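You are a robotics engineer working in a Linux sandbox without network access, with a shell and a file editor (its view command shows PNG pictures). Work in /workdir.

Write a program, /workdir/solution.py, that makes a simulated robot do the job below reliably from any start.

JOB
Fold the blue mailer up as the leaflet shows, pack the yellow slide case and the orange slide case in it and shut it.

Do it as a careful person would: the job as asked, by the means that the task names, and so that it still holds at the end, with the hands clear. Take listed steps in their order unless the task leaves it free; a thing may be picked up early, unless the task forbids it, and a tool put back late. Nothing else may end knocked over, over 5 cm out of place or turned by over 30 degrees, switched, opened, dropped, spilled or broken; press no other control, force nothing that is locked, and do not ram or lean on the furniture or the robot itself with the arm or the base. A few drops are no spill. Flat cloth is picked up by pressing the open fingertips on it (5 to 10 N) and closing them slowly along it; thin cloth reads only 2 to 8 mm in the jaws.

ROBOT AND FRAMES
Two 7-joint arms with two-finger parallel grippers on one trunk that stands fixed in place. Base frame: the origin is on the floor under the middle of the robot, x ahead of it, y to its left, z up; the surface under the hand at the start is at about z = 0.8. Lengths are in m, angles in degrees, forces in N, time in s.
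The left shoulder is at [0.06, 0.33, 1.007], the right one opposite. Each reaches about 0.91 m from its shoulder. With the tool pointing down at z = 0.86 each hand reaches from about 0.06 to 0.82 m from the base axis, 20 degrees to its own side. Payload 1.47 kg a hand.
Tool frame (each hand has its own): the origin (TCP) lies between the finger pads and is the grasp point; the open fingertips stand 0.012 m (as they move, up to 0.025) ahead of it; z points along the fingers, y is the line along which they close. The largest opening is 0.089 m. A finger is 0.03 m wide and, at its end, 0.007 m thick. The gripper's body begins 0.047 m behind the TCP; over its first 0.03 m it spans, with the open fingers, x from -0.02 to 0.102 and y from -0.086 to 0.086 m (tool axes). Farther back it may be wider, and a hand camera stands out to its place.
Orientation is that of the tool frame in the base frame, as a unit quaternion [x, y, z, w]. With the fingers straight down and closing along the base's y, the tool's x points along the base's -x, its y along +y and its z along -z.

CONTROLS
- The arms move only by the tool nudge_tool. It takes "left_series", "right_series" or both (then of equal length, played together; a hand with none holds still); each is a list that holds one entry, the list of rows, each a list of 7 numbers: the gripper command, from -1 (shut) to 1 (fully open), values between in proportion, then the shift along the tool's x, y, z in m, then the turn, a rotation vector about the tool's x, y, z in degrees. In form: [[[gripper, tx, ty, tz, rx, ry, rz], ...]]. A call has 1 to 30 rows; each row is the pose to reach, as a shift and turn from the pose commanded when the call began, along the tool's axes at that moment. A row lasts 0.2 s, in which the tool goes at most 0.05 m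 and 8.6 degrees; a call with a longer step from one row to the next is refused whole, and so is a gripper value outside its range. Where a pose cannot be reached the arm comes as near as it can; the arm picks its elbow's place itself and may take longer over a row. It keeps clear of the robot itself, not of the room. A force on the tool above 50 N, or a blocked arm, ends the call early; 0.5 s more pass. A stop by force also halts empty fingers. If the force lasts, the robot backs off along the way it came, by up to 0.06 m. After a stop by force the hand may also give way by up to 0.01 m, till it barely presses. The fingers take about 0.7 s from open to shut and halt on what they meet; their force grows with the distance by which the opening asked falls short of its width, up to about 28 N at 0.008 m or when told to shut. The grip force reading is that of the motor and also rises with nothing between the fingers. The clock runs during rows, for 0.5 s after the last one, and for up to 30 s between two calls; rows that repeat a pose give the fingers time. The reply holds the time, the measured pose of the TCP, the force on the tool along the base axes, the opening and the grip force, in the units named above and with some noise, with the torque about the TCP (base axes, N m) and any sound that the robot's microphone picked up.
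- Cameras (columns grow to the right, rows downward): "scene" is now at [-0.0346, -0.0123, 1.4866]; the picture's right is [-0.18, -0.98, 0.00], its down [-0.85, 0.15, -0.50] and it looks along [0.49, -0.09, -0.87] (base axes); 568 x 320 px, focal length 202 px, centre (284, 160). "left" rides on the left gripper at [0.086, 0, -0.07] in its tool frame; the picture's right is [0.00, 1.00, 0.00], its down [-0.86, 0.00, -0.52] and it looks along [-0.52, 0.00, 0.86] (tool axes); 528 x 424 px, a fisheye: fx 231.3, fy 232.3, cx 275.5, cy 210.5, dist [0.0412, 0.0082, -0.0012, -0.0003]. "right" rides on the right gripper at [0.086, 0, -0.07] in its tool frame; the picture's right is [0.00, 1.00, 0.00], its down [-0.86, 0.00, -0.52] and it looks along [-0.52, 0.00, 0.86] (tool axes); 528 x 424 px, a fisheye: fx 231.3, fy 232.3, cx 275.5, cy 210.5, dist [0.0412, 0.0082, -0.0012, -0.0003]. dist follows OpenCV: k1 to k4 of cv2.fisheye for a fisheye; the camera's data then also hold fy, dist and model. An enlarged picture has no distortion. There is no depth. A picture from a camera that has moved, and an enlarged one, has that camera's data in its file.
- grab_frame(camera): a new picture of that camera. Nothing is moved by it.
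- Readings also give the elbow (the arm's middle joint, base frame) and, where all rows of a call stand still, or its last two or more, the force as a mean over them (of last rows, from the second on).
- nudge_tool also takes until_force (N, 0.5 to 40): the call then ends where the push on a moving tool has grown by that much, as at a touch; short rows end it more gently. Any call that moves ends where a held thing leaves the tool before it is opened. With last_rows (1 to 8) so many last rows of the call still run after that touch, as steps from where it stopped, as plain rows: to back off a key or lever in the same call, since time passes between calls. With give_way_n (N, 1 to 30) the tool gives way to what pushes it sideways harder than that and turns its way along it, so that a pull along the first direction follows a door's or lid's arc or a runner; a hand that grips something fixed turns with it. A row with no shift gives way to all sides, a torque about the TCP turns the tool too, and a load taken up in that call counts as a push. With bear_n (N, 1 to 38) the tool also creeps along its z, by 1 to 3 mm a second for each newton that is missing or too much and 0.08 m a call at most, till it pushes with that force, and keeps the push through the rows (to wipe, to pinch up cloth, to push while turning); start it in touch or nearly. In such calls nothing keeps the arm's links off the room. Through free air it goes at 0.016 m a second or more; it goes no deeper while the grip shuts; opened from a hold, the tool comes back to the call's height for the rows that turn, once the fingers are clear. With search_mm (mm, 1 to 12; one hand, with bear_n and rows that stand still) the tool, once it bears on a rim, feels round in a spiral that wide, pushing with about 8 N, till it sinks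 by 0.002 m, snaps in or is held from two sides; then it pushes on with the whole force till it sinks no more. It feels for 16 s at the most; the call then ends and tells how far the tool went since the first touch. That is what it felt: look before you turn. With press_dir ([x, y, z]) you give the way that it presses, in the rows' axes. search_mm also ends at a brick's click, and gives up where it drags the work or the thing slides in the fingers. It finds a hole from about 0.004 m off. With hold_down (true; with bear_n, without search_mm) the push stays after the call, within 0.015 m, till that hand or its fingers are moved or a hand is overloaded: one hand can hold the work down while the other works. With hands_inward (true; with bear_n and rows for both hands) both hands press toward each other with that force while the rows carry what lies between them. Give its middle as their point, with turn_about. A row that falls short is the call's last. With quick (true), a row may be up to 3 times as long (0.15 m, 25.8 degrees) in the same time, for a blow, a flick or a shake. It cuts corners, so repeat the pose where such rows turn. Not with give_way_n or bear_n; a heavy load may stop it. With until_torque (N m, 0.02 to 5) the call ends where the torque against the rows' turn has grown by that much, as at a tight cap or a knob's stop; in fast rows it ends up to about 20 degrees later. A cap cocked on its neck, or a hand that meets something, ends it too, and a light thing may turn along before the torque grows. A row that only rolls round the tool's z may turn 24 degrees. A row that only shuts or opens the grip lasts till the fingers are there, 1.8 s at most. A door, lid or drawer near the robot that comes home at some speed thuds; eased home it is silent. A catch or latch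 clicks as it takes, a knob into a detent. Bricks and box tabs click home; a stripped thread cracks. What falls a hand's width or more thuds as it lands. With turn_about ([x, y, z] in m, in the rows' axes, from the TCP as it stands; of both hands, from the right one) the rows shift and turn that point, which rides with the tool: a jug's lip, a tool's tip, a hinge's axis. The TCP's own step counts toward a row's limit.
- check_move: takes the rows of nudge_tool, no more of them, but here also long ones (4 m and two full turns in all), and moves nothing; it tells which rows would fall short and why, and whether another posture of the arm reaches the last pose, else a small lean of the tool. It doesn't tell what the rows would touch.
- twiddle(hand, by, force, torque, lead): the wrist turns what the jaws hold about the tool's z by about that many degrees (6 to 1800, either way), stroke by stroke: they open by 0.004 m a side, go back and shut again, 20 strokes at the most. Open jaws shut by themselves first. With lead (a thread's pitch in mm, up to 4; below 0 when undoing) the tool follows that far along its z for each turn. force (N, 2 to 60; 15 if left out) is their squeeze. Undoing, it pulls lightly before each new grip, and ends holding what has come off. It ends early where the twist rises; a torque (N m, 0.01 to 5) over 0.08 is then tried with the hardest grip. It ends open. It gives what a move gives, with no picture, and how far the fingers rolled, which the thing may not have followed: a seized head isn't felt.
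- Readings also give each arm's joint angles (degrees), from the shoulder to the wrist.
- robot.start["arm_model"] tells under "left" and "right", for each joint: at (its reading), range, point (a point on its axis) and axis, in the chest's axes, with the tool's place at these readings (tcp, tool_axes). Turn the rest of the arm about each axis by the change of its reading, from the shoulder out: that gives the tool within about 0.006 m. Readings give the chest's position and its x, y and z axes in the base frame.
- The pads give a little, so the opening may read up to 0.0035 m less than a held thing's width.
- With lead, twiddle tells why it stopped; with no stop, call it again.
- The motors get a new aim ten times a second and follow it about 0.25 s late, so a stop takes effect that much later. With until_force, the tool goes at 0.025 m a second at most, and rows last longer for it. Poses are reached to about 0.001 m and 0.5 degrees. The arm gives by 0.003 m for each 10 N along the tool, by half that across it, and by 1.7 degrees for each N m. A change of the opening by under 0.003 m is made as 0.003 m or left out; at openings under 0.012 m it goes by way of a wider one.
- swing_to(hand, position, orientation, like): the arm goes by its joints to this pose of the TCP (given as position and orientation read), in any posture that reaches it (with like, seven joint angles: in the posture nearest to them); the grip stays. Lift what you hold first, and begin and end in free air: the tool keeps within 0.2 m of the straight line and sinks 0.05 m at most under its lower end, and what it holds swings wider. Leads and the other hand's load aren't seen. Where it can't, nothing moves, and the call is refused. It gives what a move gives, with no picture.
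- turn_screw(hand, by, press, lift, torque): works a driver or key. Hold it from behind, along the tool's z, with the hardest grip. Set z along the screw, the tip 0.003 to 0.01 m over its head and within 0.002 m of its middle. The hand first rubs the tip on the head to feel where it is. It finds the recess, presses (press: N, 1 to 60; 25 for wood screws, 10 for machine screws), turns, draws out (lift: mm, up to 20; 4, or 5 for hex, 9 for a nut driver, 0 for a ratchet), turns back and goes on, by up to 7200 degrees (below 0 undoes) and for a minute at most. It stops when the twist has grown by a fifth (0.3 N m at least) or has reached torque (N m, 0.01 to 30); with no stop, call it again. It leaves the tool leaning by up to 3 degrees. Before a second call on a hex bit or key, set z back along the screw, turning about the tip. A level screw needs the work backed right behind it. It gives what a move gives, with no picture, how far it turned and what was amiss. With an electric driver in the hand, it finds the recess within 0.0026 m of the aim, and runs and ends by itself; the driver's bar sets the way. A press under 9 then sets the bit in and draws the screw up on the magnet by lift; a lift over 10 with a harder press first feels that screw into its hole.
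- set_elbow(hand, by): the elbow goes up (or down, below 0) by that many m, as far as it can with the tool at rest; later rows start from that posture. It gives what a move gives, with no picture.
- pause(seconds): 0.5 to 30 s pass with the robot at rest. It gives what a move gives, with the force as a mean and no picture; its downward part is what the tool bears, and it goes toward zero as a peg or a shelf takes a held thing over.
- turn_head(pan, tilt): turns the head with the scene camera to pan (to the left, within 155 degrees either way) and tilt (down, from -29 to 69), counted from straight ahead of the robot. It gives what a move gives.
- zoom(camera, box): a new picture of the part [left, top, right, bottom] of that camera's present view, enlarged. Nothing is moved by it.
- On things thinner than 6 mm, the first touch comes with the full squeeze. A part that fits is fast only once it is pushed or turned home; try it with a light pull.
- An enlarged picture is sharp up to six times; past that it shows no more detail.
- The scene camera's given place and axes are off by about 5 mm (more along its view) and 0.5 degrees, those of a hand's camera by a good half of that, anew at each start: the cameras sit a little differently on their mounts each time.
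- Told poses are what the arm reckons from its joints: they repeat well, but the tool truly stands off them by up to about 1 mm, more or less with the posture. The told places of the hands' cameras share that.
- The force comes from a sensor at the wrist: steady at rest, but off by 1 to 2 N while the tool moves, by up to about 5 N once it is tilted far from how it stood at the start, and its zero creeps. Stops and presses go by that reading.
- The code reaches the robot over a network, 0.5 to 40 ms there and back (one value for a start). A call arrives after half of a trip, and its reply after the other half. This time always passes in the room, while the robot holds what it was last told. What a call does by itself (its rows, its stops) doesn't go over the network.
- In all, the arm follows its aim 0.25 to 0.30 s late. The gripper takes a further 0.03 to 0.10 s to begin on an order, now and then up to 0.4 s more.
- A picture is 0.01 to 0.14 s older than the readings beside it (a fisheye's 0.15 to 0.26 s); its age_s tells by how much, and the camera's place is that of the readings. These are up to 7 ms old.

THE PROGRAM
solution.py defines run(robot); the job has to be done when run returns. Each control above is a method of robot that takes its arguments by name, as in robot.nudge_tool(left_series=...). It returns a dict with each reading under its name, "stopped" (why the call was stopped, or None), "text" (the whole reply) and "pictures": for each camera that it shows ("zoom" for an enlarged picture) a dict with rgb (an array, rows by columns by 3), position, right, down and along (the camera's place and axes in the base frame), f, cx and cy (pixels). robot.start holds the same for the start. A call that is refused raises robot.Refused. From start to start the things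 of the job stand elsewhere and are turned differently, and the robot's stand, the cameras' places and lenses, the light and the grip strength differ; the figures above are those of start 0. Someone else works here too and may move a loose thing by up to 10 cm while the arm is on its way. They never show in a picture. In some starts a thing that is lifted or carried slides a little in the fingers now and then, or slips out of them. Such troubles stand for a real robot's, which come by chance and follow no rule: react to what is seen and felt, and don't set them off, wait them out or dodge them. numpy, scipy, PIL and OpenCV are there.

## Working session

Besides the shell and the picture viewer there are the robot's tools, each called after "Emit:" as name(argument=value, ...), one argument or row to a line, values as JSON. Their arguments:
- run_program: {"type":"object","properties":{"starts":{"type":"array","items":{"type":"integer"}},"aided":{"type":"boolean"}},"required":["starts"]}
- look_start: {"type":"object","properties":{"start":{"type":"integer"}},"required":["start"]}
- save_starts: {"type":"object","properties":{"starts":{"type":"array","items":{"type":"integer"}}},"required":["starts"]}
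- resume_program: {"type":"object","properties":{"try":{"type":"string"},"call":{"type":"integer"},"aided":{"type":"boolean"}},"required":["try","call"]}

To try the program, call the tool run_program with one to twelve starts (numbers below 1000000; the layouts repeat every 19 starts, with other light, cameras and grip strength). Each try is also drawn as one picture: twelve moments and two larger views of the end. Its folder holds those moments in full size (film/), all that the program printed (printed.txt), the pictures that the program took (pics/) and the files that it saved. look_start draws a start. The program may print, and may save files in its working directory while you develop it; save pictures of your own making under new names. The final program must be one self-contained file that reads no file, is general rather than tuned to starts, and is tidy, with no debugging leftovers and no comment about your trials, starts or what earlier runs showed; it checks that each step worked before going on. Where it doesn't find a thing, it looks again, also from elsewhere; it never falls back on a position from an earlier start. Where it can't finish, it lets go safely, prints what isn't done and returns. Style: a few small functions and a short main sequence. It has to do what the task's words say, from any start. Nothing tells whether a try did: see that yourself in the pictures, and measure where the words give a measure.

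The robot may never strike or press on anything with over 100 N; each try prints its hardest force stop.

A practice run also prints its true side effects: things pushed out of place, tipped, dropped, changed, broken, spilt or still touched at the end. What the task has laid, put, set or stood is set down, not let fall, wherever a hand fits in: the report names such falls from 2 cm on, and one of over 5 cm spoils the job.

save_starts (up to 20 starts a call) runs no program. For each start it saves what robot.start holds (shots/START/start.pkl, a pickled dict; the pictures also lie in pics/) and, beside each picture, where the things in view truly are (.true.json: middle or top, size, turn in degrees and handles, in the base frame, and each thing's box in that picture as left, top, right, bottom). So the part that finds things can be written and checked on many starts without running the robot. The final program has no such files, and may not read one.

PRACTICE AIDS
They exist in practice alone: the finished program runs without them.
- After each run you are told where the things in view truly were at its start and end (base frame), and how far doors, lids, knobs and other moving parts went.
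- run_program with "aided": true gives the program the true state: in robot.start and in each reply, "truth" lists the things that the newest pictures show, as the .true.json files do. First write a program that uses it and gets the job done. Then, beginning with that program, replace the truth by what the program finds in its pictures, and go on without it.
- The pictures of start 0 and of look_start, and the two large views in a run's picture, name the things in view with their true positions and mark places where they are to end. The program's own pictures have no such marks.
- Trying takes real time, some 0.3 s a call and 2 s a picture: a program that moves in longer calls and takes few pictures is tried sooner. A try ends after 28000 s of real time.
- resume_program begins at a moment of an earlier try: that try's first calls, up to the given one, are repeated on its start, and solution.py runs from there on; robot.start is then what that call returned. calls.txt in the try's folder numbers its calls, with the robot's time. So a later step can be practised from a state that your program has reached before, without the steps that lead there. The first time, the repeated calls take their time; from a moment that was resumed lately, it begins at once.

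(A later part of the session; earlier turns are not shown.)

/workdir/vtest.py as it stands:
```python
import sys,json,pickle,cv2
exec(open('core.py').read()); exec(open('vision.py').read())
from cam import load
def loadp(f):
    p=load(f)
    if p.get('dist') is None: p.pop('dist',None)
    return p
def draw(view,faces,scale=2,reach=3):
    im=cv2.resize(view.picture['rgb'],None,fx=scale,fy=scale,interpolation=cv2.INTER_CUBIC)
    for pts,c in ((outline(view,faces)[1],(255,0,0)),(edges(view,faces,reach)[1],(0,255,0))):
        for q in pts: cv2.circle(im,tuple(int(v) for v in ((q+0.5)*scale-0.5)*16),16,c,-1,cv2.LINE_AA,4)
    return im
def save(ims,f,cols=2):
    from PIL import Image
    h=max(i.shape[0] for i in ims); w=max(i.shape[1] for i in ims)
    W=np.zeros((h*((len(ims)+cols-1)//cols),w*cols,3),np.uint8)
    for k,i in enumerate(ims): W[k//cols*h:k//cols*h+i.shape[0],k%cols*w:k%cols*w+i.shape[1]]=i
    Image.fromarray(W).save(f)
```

```bash
cd /workdir && cat dbg.py
```

```text
# ======== debug layer
import pickle, time, functools
NAMES={'right side':'far side','left side':'near side','right back ear':'far back ear','left back ear':'near back ear','right front ear':'far front ear','left front ear':'near front ear','front wall':'front wall','wall top':'wall top','inner wall':'inner wall','back wall':'back wall','lid':'lid','right lid wing':'far wing','left lid wing':'near wing','lid flap':'tuck'}
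SH=lambda n:''.join(w[0] for w in n.split()).upper() if ' ' in n else n[:3].upper()
SH=lambda n,f=SH:'FRW' if n=='front wall' else f(n)
G={'T':{},'last':{},'n':0,'pics':[]}
_log=open('log.txt','w')
def log(*a): print(*a,file=_log,flush=True)
def both(*a): print(*a); log(*a)
def truth(rep):
    t=rep.get('truth') or []; t=t['things'] if isinstance(t,dict) else t
    return {a['name']:a for a in t}
def true_state():
    T=G['T']; m=T.get('blue mailer')
    return (np.r_[1000*np.array(m['centre'][:2]),815,m['yaw']] if m else None),{v:T['blue mailer '+k]['now'] for k,v in NAMES.items() if 'blue mailer '+k in T}
def look(arms, colour, cameras=OTHER):
    V=[]; G['T']={}
    for c in cameras:
        r=arms.robot.grab_frame(camera=c); G['T'].update(truth(r)); V.append(View(r['pictures'][c], colour, arms.mount[c]))
    G['views']=V
    return V
def peek(arms,tag=''):
    if not AIDED(arms): return
    look(arms,'blue'); p,a=true_state()
    ch=' '.join(f'{SH(k)}={v:.0f}' for k,v in a.items() if abs(v-G['last'].get(k,0))>0.9); G['last'].update({k:v for k,v in a.items() if abs(v-G['last'].get(k,0))>0.9})
    log('      peek',tag,None if p is None else p[[0,1,3]].round(),ch)
AIDED=lambda arms:'truth' in arms.robot.start
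_survey=survey
def survey(arms,box,hand,*creases):
    before=(box.place.copy(),dict(box.angles)); t=time.process_time()
    try: _survey(arms,box,hand,*creases)
    except Unfinished as e:
        log('SURVEY FAILED',e)
        if not ORACLE: raise
    finally:
        p,a=true_state(); G['n']+=1
        pickle.dump(dict(views=[(v.picture,v.mount.copy()) for v in G['views']],before=before,creases=creases,hand=hand,place=p,angles=a,t=arms.reply['t']),open(f"sv{G['n']:02d}.pkl",'wb')) if SAVE else None
        n=[agreement([v],mailer_faces(box.place,box.angles)) for v in G['views']]
        s=' '.join(f"{SH(k)}={v:.0f}"+(f"/{a[k]:.0f}" if k in a else '') for k,v in box.angles.items() if k in creases or (k in a and abs(a[k]-v)>6))
        log(f"   sv{G['n']} t={arms.reply['t']:.0f}",n,(box.place if p is None else box.place-p)[[0,1,3]].round(1),s,f'{time.process_time()-t:.1f}s')
        G['last'].update(a)
        if ORACLE and p is not None:
            box.angles.update(a)
            if (abs(box.place-p)[[0,1,3]]>(4,4,1.5)).any(): log('   BAD PLACE'); box.place[[0,1,3]]=p[[0,1,3]]
_fit_case=fit_case
def fit_case(views,guess):
    c=_fit_case(views,guess); G['n']+=1
    T={k:v for k,v in G['T'].items() if 'slide case' in k}
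    pickle.dump(dict(views=[(v.picture,v.mount.copy()) for v in views],guess=guess,truth=T),open(f"cs{G['n']:02d}.pkl",'wb')) if SAVE else None
    s=''
    if c is not None:
        s=f'{c.round(1)} {[agreement([v],case_faces(c)) for v in views]}'
        if T:
            t=min(T.values(),key=lambda t:np.linalg.norm(1000*np.array(t['centre'])-c[:3])); s+=f" err {(c[:3]-1000*np.array(t['centre'])).round(1)} {wrap(c[3]-t['yaw'],180):.1f} tilt {t['tilt']}"
    log(f"   cs{G['n']}",s or 'None')
    return c
_move=Arms.move
def _logged(self,ways,*a,**k):
    import sys
    ok=_move(self,ways,*a,**k); f=sys._getframe(1)
    while f.f_code.co_name in('shift',): f=f.f_back
    name=f.f_code.co_name
    with open('state.txt','a') as o: o.write(repr((self.reply['t'],dict(aim={h:v.tolist() for h,v in self.aim.items()},zero={h:v.tolist() for h,v in self.zero.items()},mount={h:v.tolist() for h,v in self.mount.items()},place=G['box'].place.tolist(),angles={k:float(v) for k,v in G['box'].angles.items()})))+'\n')
    err={h:self.position(h)-self.aim[h][:3] for h in ways}
    if name!='travel' or max(np.linalg.norm(e) for e in err.values())>2.5:
        log(f"    {self.reply['t']:.1f} {name}",*[f"{h[0]} e=%.1f,%.1f,%.1f F=%.1f,%.1f,%.1f g={self.gap(h):.1f}/{self.reply[h+'_grip_force']:.0f}"%(*err[h],*self.force(h)) for h in ways],'' if ok else 'STOP',*([self.reply[h+'_joint angles'] for h in ways] if max(np.linalg.norm(e) for e in err.values())>25 else []))
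    if name in PEEK: peek(self)
    return ok
Arms.move=_logged
class Spy:
    def __init__(s,r): s.r=r
    def __getattr__(s,n):
        f=getattr(s.r,n)
        if n in('start','Refused'): return f
        def g(**k):
            rep=f(**k)
            if n=='swing_to': log('    SWING',k['hand'],np.round(k['like']),rep[k['hand']+'_joint angles'],rep['t'])
            for line in rep['text'].split('\n'):
                if line.split(':')[0] not in rep and not line.startswith(('truth','picture','left joints allow','right joints allow')) and n not in('grab_frame','zoom') or 'heard' in line: log('    TEXT',n,line[:260])
            return rep
        return g
def run(robot):
    robot=Spy(robot)
    arms,box=Arms(robot),Box(); G['box']=box
    if STATE:
        for k in ('aim','zero','mount'): setattr(arms,k,{h:np.array(v) for h,v in STATE[k].items()})
        box.place,box.angles=np.array(STATE['place']),STATE['angles']
    for title,step in (CUSTOM or STEPS[FIRST:LAST]):
        log('==',title,arms.reply['t'],*[np.round(arms.reply[h+'_joint angles']).astype(int) for h in OTHER])
        try: step(arms,box)
        except (Unfinished,robot.Refused) as reason:
            both('FAILED',title,arms.reply['t'],reason); break
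        if step is find_blank: log('mount',arms.mount['left'].round(2),arms.mount['right'].round(2),box.place.round(1))
    else: both('all done',arms.reply['t'])
    if LAST>=10 and not CUSTOM: withdraw(arms,box)
```

```bash
cd /workdir && ls runs | tail -n 20 && cat lg.py && cat t4.py && cat t5.py && cat t3.py
```

```text
025_start0
026_start0
027_start0
028_start0
029_start0
030_start0
031_start0
032_start18
033_start2
033_start6
033_start8
034_start8
035_start6
036_start6
037_start13
037_start19
037_start27
037_start37
037_start4
037_start9
import sys,re
t=open(sys.argv[1]).read()
if len(sys.argv)>2: t=t[t.index(sys.argv[2]):]
if len(sys.argv)>3 and sys.argv[3] in t: t=t[:t.index(sys.argv[3])]
t=re.sub(r'\n +peek +\[[^]]*\]',' |',t); t=re.sub(r' [NF][FB]E=\d+','',t); t=re.sub(r' +',' ',t); t=re.sub(r' \d\.\ds\n','\n',t)
print(t)
exec(open('vtest.py').read())
import glob,time
SH=lambda n:'FRW' if n=='front wall' else ''.join(w[0] for w in n.split()).upper() if ' ' in n else n[:3].upper()
files=sorted(f for r in sys.argv[1].split(',') for f in glob.glob(f'runs/{r}*/sv*.pkl'))
E={}
for f in files:
    d=pickle.load(open(f,'rb')); V=[View(p,'blue',m) for p,m in d['views']]
    if d['place'] is None: continue
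    def look(arms,colour,cameras=None): return list(V[:1]) if cameras!=['scene'] else []
    box=Box(); box.place=d['before'][0].copy(); box.angles=dict(d['before'][1]); a=d['angles']
    cr=[c for c in d['creases'] if c not in('wall top','inner wall','lid') or d['before'][1]['front wall']<50]
    for k in a:
        if k not in cr and 'own' not in sys.argv: box.angles[k]=a[k]
    try: survey(None,box,None,*cr)
    except Unfinished as e: print(e)
    e=(box.place-d['place'])[[0,1,3]]; E.setdefault(f.split('/')[1],[]).append(e)
    s=' '.join(f"{SH(k)}={v:.0f}"+(f"/{a[k]:.0f}" if k in a else '') for k,v in box.angles.items() if k in cr or (k in a and abs(a[k]-v)>5))
    bad=any(k in a and abs(a[k]-box.angles[k])>5 for k in cr)
    if (s and 'q' not in sys.argv) or bad or (abs(e)>(3.2,3,1)).any(): print(f[5:-4],[agreement([v],mailer_faces(box.place,box.angles)) for v in V],e.round(1),s)
for k,e in E.items(): print(k,np.mean(e,0).round(1),np.std(e,0).round(1))
exec(open('vtest.py').read())
import glob
d=pickle.load(open(glob.glob(f'runs/{sys.argv[1]}*/sv{int(sys.argv[2]):02d}.pkl')[0],'rb')); V=[View(p,'blue',m) for p,m in d['views']]
ang={k:d['angles'].get(k,0) for k in d['before'][1]}
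for kv in sys.argv[4:]:
    k,v=kv.split('='); ang[k]=float(v)
print(ang)
for a in range(-20,121,6): print(a,[agreement([v],mailer_faces(d['place']+(1.4,0.3,0,0),{**ang,sys.argv[3]:a})) for v in V])
exec(open('vtest.py').read())
import glob
ims=[]
for a in sys.argv[1:]:
    r,n=a.split('/'); d=pickle.load(open(glob.glob(f'runs/{r}*/sv{int(n):02d}.pkl')[0],'rb')); v=View(d['views'][0][0],'blue',d['views'][0][1])
    ang={k:d['angles'].get(k,d['before'][1][k]) for k in d['before'][1]}
    ims.append(draw(v,mailer_faces(d['place'],ang),1.8,2)[:660,150:800])
save(ims,'pics/a.png',min(len(ims),2))
```

```bash
cd /workdir && python lg.py runs/037_start9/log.txt "fold the sides" | cut -c1-220 | head -n 150
```

```text
fold the sides up 25.9 [-36 -29 21 145 11 62 67] [ 65 8 -15 111 2 62 139]
 SWING left [ 8. 0. 0. 145. 0. 64. 85.] [14.2, -26.8, -1.4, 145.5, -0.8, 61.4, 103.4] 31.6
 sv2 t=33 [133] [ 0.2 -0.2 0. ]
 37.0 press r e=-0.1,0.3,2.8 F=-0.9,-2.1,4.6 g=0.0/23 
 38.2 press r e=0.5,1.0,10.3 F=-3.9,-5.1,16.5 g=0.0/23 
 39.3 press r e=2.1,2.5,16.8 F=-5.9,-7.1,27.3 g=0.0/22 
 40.3 press r e=4.3,4.5,18.7 F=-3.1,-3.6,28.0 g=0.0/22 
 41.0 press r e=5.5,5.5,20.4 F=-0.5,-1.5,29.4 g=0.0/23 
 sv3 t=41 [130] [ 0.5 -0.8 0.1]
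 45.9 pry l e=-0.0,-0.6,3.1 F=-1.1,3.3,7.0 g=45.5/1 
 47.5 pry l e=-3.6,-0.5,1.0 F=-9.9,-2.0,6.2 g=47.1/6 
 48.8 pry l e=-5.0,-0.2,0.6 F=-14.7,-1.9,8.3 g=48.3/8 
 50.8 pry l e=-5.6,1.5,-2.2 F=-13.8,1.6,3.6 g=48.1/7 
 52.5 pry l e=-0.8,0.4,-0.4 F=0.6,-0.2,-0.1 g=45.3/0 
 56.3 fold l e=-0.8,-1.0,3.9 F=-6.1,0.5,8.0 g=46.5/3 
 57.2 settle l e=-0.8,-2.1,4.6 F=-7.8,-1.2,9.7 g=46.5/3 
 58.0 settle l e=-0.6,-3.1,4.9 F=-8.6,-3.5,9.3 g=46.7/4 
 72.3 fold l e=0.4,0.1,-0.2 F=0.2,-0.3,-0.2 g=45.3/0 
 sv4 t=75 [108] [ 0.2 -0.6 -0.5] NS=88/86/-11/-11
 80.3 pry l e=1.3,-0.7,2.9 F=-0.1,0.6,4.6 g=45.5/0 
 81.9 pry l e=4.0,0.0,1.3 F=7.0,0.0,0.7 g=46.7/4 
 82.9 pry l e=5.6,0.3,2.8 F=10.9,-0.3,0.6 g=47.1/5 
 83.6 pry l e=6.5,0.9,2.7 F=12.1,1.1,0.1 g=47.6/6 
 84.4 pry l e=7.7,1.0,3.0 F=13.8,1.4,0.1 g=48.1/7 
 86.3 pry l e=6.9,1.3,4.3 F=10.7,2.4,3.3 g=47.6/6 
 88.1 pry l e=0.4,-0.1,0.5 F=-0.2,-0.2,0.4 g=45.5/0 
 91.8 fold l e=2.6,-0.9,4.6 F=3.5,-0.4,5.5 g=46.0/2 
 92.8 settle l e=4.3,-1.5,5.5 F=5.2,-2.3,6.4 g=46.5/2 
 93.7 settle l e=5.3,-2.2,6.5 F=6.4,-3.6,7.5 g=46.7/3 
 94.5 settle l e=5.6,-2.9,6.7 F=7.0,-3.3,8.4 g=46.7/3 
 108.7 fold l e=0.3,-0.1,0.2 F=0.0,-0.2,0.1 g=45.5/0 
 sv5 t=112 [79] [-0.3 0.9 -0.1]/-11/-10 FS=86/86/-10/-10
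== turn the ears in 111.6 [ 16 -24 3 143 2 61 106] [ 57 16 -5 127 75 23 -16]
 119.6 fold_ear l e=0.4,-0.4,0.1 F=0.3,0.6,0.3 g=0.0/23 
 125.7 fold_ear l e=-0.4,0.2,0.2 F=-0.3,0.2,-0.5 g=0.0/23 
 133.6 fold_ear l e=-0.3,-0.8,0.4 F=-0.8,0.1,-0.2 g=0.0/23 
 139.6 fold_ear l e=-0.2,-0.0,0.1 F=0.2,-0.7,0.1 g=0.0/23 
 sv6 t=143 [133] [-0. -2. -0.1]/85 NFE=-17/-10/84 FFE=-17/-10
 145.5 ease_off r e=0.1,0.5,-0.4 F=0.4,-0.1,-0.3 g=0.0/22 
 SWING left [ -0. 0. 0. 151. 0. 55. -7.] [29.2, -29.8, -30.0, 150.4, 24.7, 57.0, -11.5] 151.0
 sv7 t=152 [93] [ 0.5 0.1 -0.2] NFE=-17/-10 FFE=-17/-10
 156.4 press l e=0.5,0.5,2.4 F=-3.0,1.9,6.3 g=0.0/23 
 157.6 press l e=1.6,-0.2,9.4 F=-8.4,0.2,27.1 g=0.0/22 
 158.5 press l e=4.9,-0.1,11.5 F=-4.1,-0.4,29.5 g=0.0/22 
 159.3 press l e=6.5,0.0,12.5 F=-0.4,-1.0,29.8 g=0.0/23 
 sv8 t=159 [90] [ 1.1 0.1 -0.2] NFE=-17/-10 FFE=-17/-10
 166.8 fold_ear r e=-0.7,0.5,-0.2 F=0.7,-0.3,0.4 g=0.0/23 
 172.8 fold_ear r e=0.0,0.1,0.1 F=-0.1,0.4,-0.1 g=0.0/23 
 180.7 fold_ear r e=-1.0,0.5,0.2 F=-0.2,-0.7,0.1 g=0.0/22 
 186.8 fold_ear r e=0.2,0.5,0.1 F=-0.5,0.2,-0.1 g=0.0/22 
 sv9 t=190 [132] [ 0.6 0.5 -0.2]/85/85
== roll and lock the front wall 189.9 [ 38 -13 -39 156 43 42 -35] [ 67 17 -14 99 4 65 141]
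 197.4 pry r e=0.3,0.5,3.5 F=-1.2,-1.1,6.4 g=45.3/2 
 199.0 pry r e=0.9,-4.0,0.9 F=-0.8,-6.8,4.9 g=46.5/4 
 199.9 pry r e=1.1,-6.6,0.5 F=-3.4,-14.1,7.7 g=47.6/8 
 201.9 pry r e=1.4,-6.3,1.1 F=-2.3,-13.4,8.0 g=47.6/8 
 204.0 pry r e=0.2,-0.0,0.3 F=0.1,0.5,0.0 g=44.9/0 
 209.2 raise_front r e=-0.9,-0.0,0.3 F=0.7,-1.5,0.4 g=45.3/1 
 211.1 raise_front r e=-0.6,-1.0,-0.4 F=-0.2,-0.1,-0.3 g=44.9/0 
 sv10 t=216 [101] [ 1.2 0.6 -0.2] FRW=28/29 IW=15/10
 226.9 crease_top r e=-0.0,-0.0,-0.2 F=0.5,-1.3,-0.7 g=0.0/23 | FRW=87
 236.1 crease_top r e=0.7,2.8,7.9 F=0.0,0.5,10.2 g=0.0/22 | FS=87 NS=87 FRW=85 WT=81 IW=19
 237.5 crease_top r e=-0.6,-0.1,0.6 F=0.7,-1.0,0.8 g=0.0/23 | FRW=86 WT=60 IW=14
 239.9 roll_front r e=-0.1,-0.3,1.9 F=-0.5,-1.3,3.3 g=45.5/0 
 243.5 roll_front r e=0.1,5.0,7.6 F=0.1,3.5,9.2 g=28.8/4 
 245.0 roll_front r e=-0.2,-0.7,3.7 F=-0.5,-3.8,7.5 g=37.3/5 
 246.2 roll_front r e=-0.2,2.4,2.8 F=1.1,1.1,4.5 g=34.0/11 
 247.3 roll_front r e=-0.1,0.9,1.6 F=1.1,0.6,2.7 g=34.7/16 
 248.3 roll_front r e=-0.3,-0.0,0.9 F=1.0,0.0,1.9 g=35.2/15 
 249.2 roll_front r e=-0.2,-0.3,0.8 F=1.5,0.2,1.8 g=35.2/15 
 252.8 roll_front r e=-0.2,0.4,0.6 F=1.5,0.9,4.6 g=37.3/0 
 254.0 roll_front r e=-0.2,0.8,0.0 F=1.0,0.4,4.6 g=33.6/10 
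 255.1 roll_front r e=-0.6,-0.3,-1.3 F=1.6,0.4,2.6 g=33.6/9 
 256.1 roll_front r e=-0.5,-0.9,-1.7 F=1.3,0.1,2.0 g=33.6/8 
 257.0 roll_front r e=-0.5,-1.0,-2.2 F=-1.3,-0.2,1.4 g=33.6/9 
 258.6 roll_front r e=0.2,-0.1,0.0 F=-0.8,0.1,4.6 g=37.3/1 
 260.3 roll_front r e=0.5,0.4,0.1 F=-0.8,1.0,4.5 g=33.1/5 
 261.4 roll_front r e=0.3,-1.5,-1.3 F=-0.1,0.2,2.2 g=33.6/14 
 262.4 roll_front r e=0.2,-1.4,-1.0 F=0.8,-0.2,2.1 g=33.1/13 
 263.3 roll_front r e=0.2,-1.6,-1.4 F=1.5,-0.1,1.8 g=33.1/13 
 265.4 roll_front r e=-0.8,0.7,-0.3 F=1.0,0.8,4.4 g=38.0/1 
 267.1 roll_front r e=-0.6,0.3,-0.6 F=0.6,1.0,4.2 g=33.1/5 
 268.8 roll_front r e=-0.6,-1.1,-1.9 F=-1.9,1.0,2.2 g=30.4/11 
 269.8 roll_front r e=-0.6,-0.8,-2.1 F=-2.1,0.1,1.2 g=30.4/10 
 270.7 roll_front r e=-0.6,-1.1,-2.7 F=-2.0,-0.1,0.9 g=30.4/11 
 271.9 roll_front r e=-0.5,-0.3,-0.6 F=-2.5,0.8,3.3 g=29.9/11 
 273.0 roll_front r e=-0.5,0.2,1.4 F=-2.7,0.9,5.1 g=29.9/10 
 274.0 roll_front r e=-0.4,-0.2,0.5 F=-2.8,0.5,4.9 g=29.9/10 
 275.7 roll_front r e=0.0,-1.2,-1.3 F=0.1,0.1,1.6 g=40.7/0 
 277.6 travel r e=-0.3,-2.0,-2.3 F=0.6,0.0,0.1 g=0.0/17 
 sv11 t=279 [130] [-1. -0.4 -0.5] FRW=26/47 WT=84/55 IW=99/11
 287.2 crease_top r e=-0.4,0.2,0.4 F=0.0,-0.6,-0.1 g=0.0/17 | FS=86 FRW=68
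 296.4 crease_top r e=0.1,4.2,6.8 F=-1.0,2.2,10.3 g=0.0/23 | FS=90 NS=90 FRW=66 WT=91 IW=20
 297.8 crease_top r e=-0.3,0.6,0.3 F=0.4,-0.4,0.8 g=0.0/16 | FS=86 NS=87 FRW=69 WT=79 IW=15
 300.2 roll_front r e=-0.2,0.2,1.3 F=0.3,-0.3,2.3 g=44.9/0 
 303.7 roll_front r e=0.2,4.4,6.7 F=-1.1,2.9,10.7 g=29.7/6 
 305.3 roll_front r e=0.3,-1.2,3.3 F=-1.1,-4.4,7.5 g=37.5/5 
 306.4 roll_front r e=0.4,1.1,2.9 F=0.3,0.5,5.2 g=34.0/10 
 307.6 roll_front r e=0.4,0.6,1.2 F=0.9,0.2,2.7 g=34.7/16 
 308.6 roll_front r e=0.2,0.4,1.2 F=1.3,-0.3,1.7 g=35.2/15 
 309.5 roll_front r e=0.3,0.2,1.1 F=1.4,-0.2,1.4 g=35.2/15 
 313.3 roll_front r e=0.5,0.4,0.3 F=0.2,0.7,4.7 g=36.8/0 
 314.4 roll_front r e=0.2,0.3,-0.2 F=0.8,1.2,4.1 g=33.1/7 
 315.6 roll_front r e=0.2,-0.4,-1.9 F=1.5,0.4,2.2 g=33.1/14 
 316.5 roll_front r e=0.2,-0.8,-1.6 F=1.4,-0.3,1.6 g=33.1/13 
 317.5 roll_front r e=0.2,-1.1,-2.0 F=1.6,-0.1,1.3 g=33.1/13 
 319.6 roll_front r e=-0.9,-0.2,-0.9 F=-0.6,0.3,4.8 g=37.5/2 
 320.8 roll_front r e=-0.8,-0.5,-1.1 F=-0.7,1.0,2.6 g=31.3/1 
 321.9 roll_front r e=-0.9,-1.0,-1.8 F=-1.9,0.1,1.3 g=30.4/10 
 322.9 roll_front r e=-0.7,-0.5,-1.7 F=-3.1,0.0,1.6 g=30.4/10 
 323.9 roll_front r e=-0.8,-1.4,-1.9 F=-2.9,0.1,1.3 g=30.4/10 
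 325.9 roll_front r e=1.1,-0.5,0.2 F=-0.9,0.1,4.7 g=37.5/1 
 327.1 roll_front r e=1.1,-0.8,0.1 F=-0.7,0.4,3.8 g=33.1/7 
 328.8 roll_front r e=0.7,-0.8,-1.9 F=2.5,0.2,1.8 g=29.9/13 
 329.7 roll_front r e=0.7,-1.5,-2.0 F=2.9,0.4,1.6 g=29.9/13 
 330.7 roll_front r e=0.8,-1.0,-2.1 F=1.9,0.8,1.5 g=29.9/13 
 331.8 roll_front r e=0.8,-0.6,-0.9 F=1.6,0.8,2.6 g=29.9/13 
 333.0 roll_front r e=0.7,-0.1,0.5 F=0.6,1.1,5.4 g=29.9/13 
 333.9 roll_front r e=0.6,-0.4,0.2 F=0.2,0.0,5.1 g=29.9/13 
 335.7 roll_front r e=-0.0,-0.7,-1.3 F=-0.3,0.0,1.6 g=40.7/0 
 337.2 travel r e=-0.3,-1.4,-2.1 F=-0.9,-0.1,-0.4 g=0.0/23 
 sv12 t=338 [129] [-0.5 -0.5 -0.7] FRW=38/47 WT=83/56 IW=99/11
 347.5 crease_top r e=0.6,1.1,-0.7 F=-0.2,-0.8,-0.3 g=0.0/23 | FS=86 FRW=69
 356.7 crease_top r e=1.1,4.7,6.6 F=0.2,1.8,10.6 g=0.0/22 | FS=90 NS=90 FRW=66 WT=91 IW=20
 358.1 crease_top r e=0.9,0.9,-0.2 F=0.5,-0.9,0.9 g=0.0/23 | FS=87 NS=87 FRW=69 WT=80 IW=15
 360.6 roll_front r e=0.0,1.2,0.8 F=-0.4,-0.1,2.7 g=44.9/0 
 363.5 roll_front r e=0.7,5.6,7.4 F=0.5,3.6,10.4 g=28.8/6 
 365.3 roll_front r e=-0.8,-1.4,7.3 F=-2.7,-2.8,6.0 g=35.2/5 
 367.0 roll_front r e=-0.7,-0.0,7.1 F=-1.8,0.2,4.6 g=32.9/7 
 368.2 roll_front r e=-0.5,-0.6,5.4 F=-0.2,1.0,3.2 g=32.9/18 
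 369.1 roll_front r e=-0.5,-1.3,4.6 F=-0.4,1.1,2.6 g=32.9/17 
 370.1 roll_front r e=-0.4,-2.2,3.6 F=-1.2,1.0,2.4 g=32.9/17 
 372.1 roll_front r e=1.0,-2.4,6.4 F=-0.9,-2.4,5.1 g=36.8/3 
 373.8 roll_front r e=1.0,-1.1,6.1 F=-0.1,-0.1,4.0 g=33.1/7 
 375.0 roll_front r e=1.1,-1.5,4.7 F=-0.5,0.4,2.7 g=33.1/17 
 375.9 roll_front r e=1.3,-1.7,3.8 F=0.4,0.4,1.5 g=33.1/18 
 376.9 roll_front r e=1.1,-2.0,3.9 F=1.1,0.1,1.2 g=33.1/17 
 379.0 roll_front r e=-0.2,-0.9,6.9 F=0.2,-0.5,4.6 g=36.8/1 
 380.6 roll_front r e=0.1,-0.7,6.6 F=0.2,0.5,4.0 g=33.1/6 
 381.8 roll_front r e=-0.1,-1.3,5.0 F=-0.6,0.6,2.6 g=33.1/16 
 382.8 roll_front r e=0.0,-1.8,3.8 F=-1.8,0.6,1.3 g=33.1/16 
 383.7 roll_front r e=0.5,-2.3,3.8 F=-1.6,0.2,1.2 g=33.1/17 
 385.8 roll_front r e=0.1,-0.9,7.1 F=-1.5,0.5,4.5 g=36.3/1 
 387.5 roll_front r e=0.4,-0.1,6.5 F=-1.0,0.8,4.7 g=33.1/6 
 388.6 roll_front r e=0.4,-0.6,5.1 F=-1.2,0.7,3.3 g=33.1/17 
 389.6 roll_front r e=0.5,-1.8,4.1 F=-1.9,1.2,2.0 g=33.1/17 
 390.5 roll_front r e=0.5,-2.2,3.9 F=0.0,0.2,1.3 g=33.1/17 
 391.7 roll_front r e=0.4,-0.8,6.5 F=0.6,1.3,4.9 g=33.1/16 
 392.8 roll_front r e=0.6,-0.3,7.4 F=0.5,0.1,7.1 g=33.1/17 
 393.8 roll_front r e=0.5,-1.1,7.9 F=-2.0,-4.1,7.8 g=33.1/17 
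```

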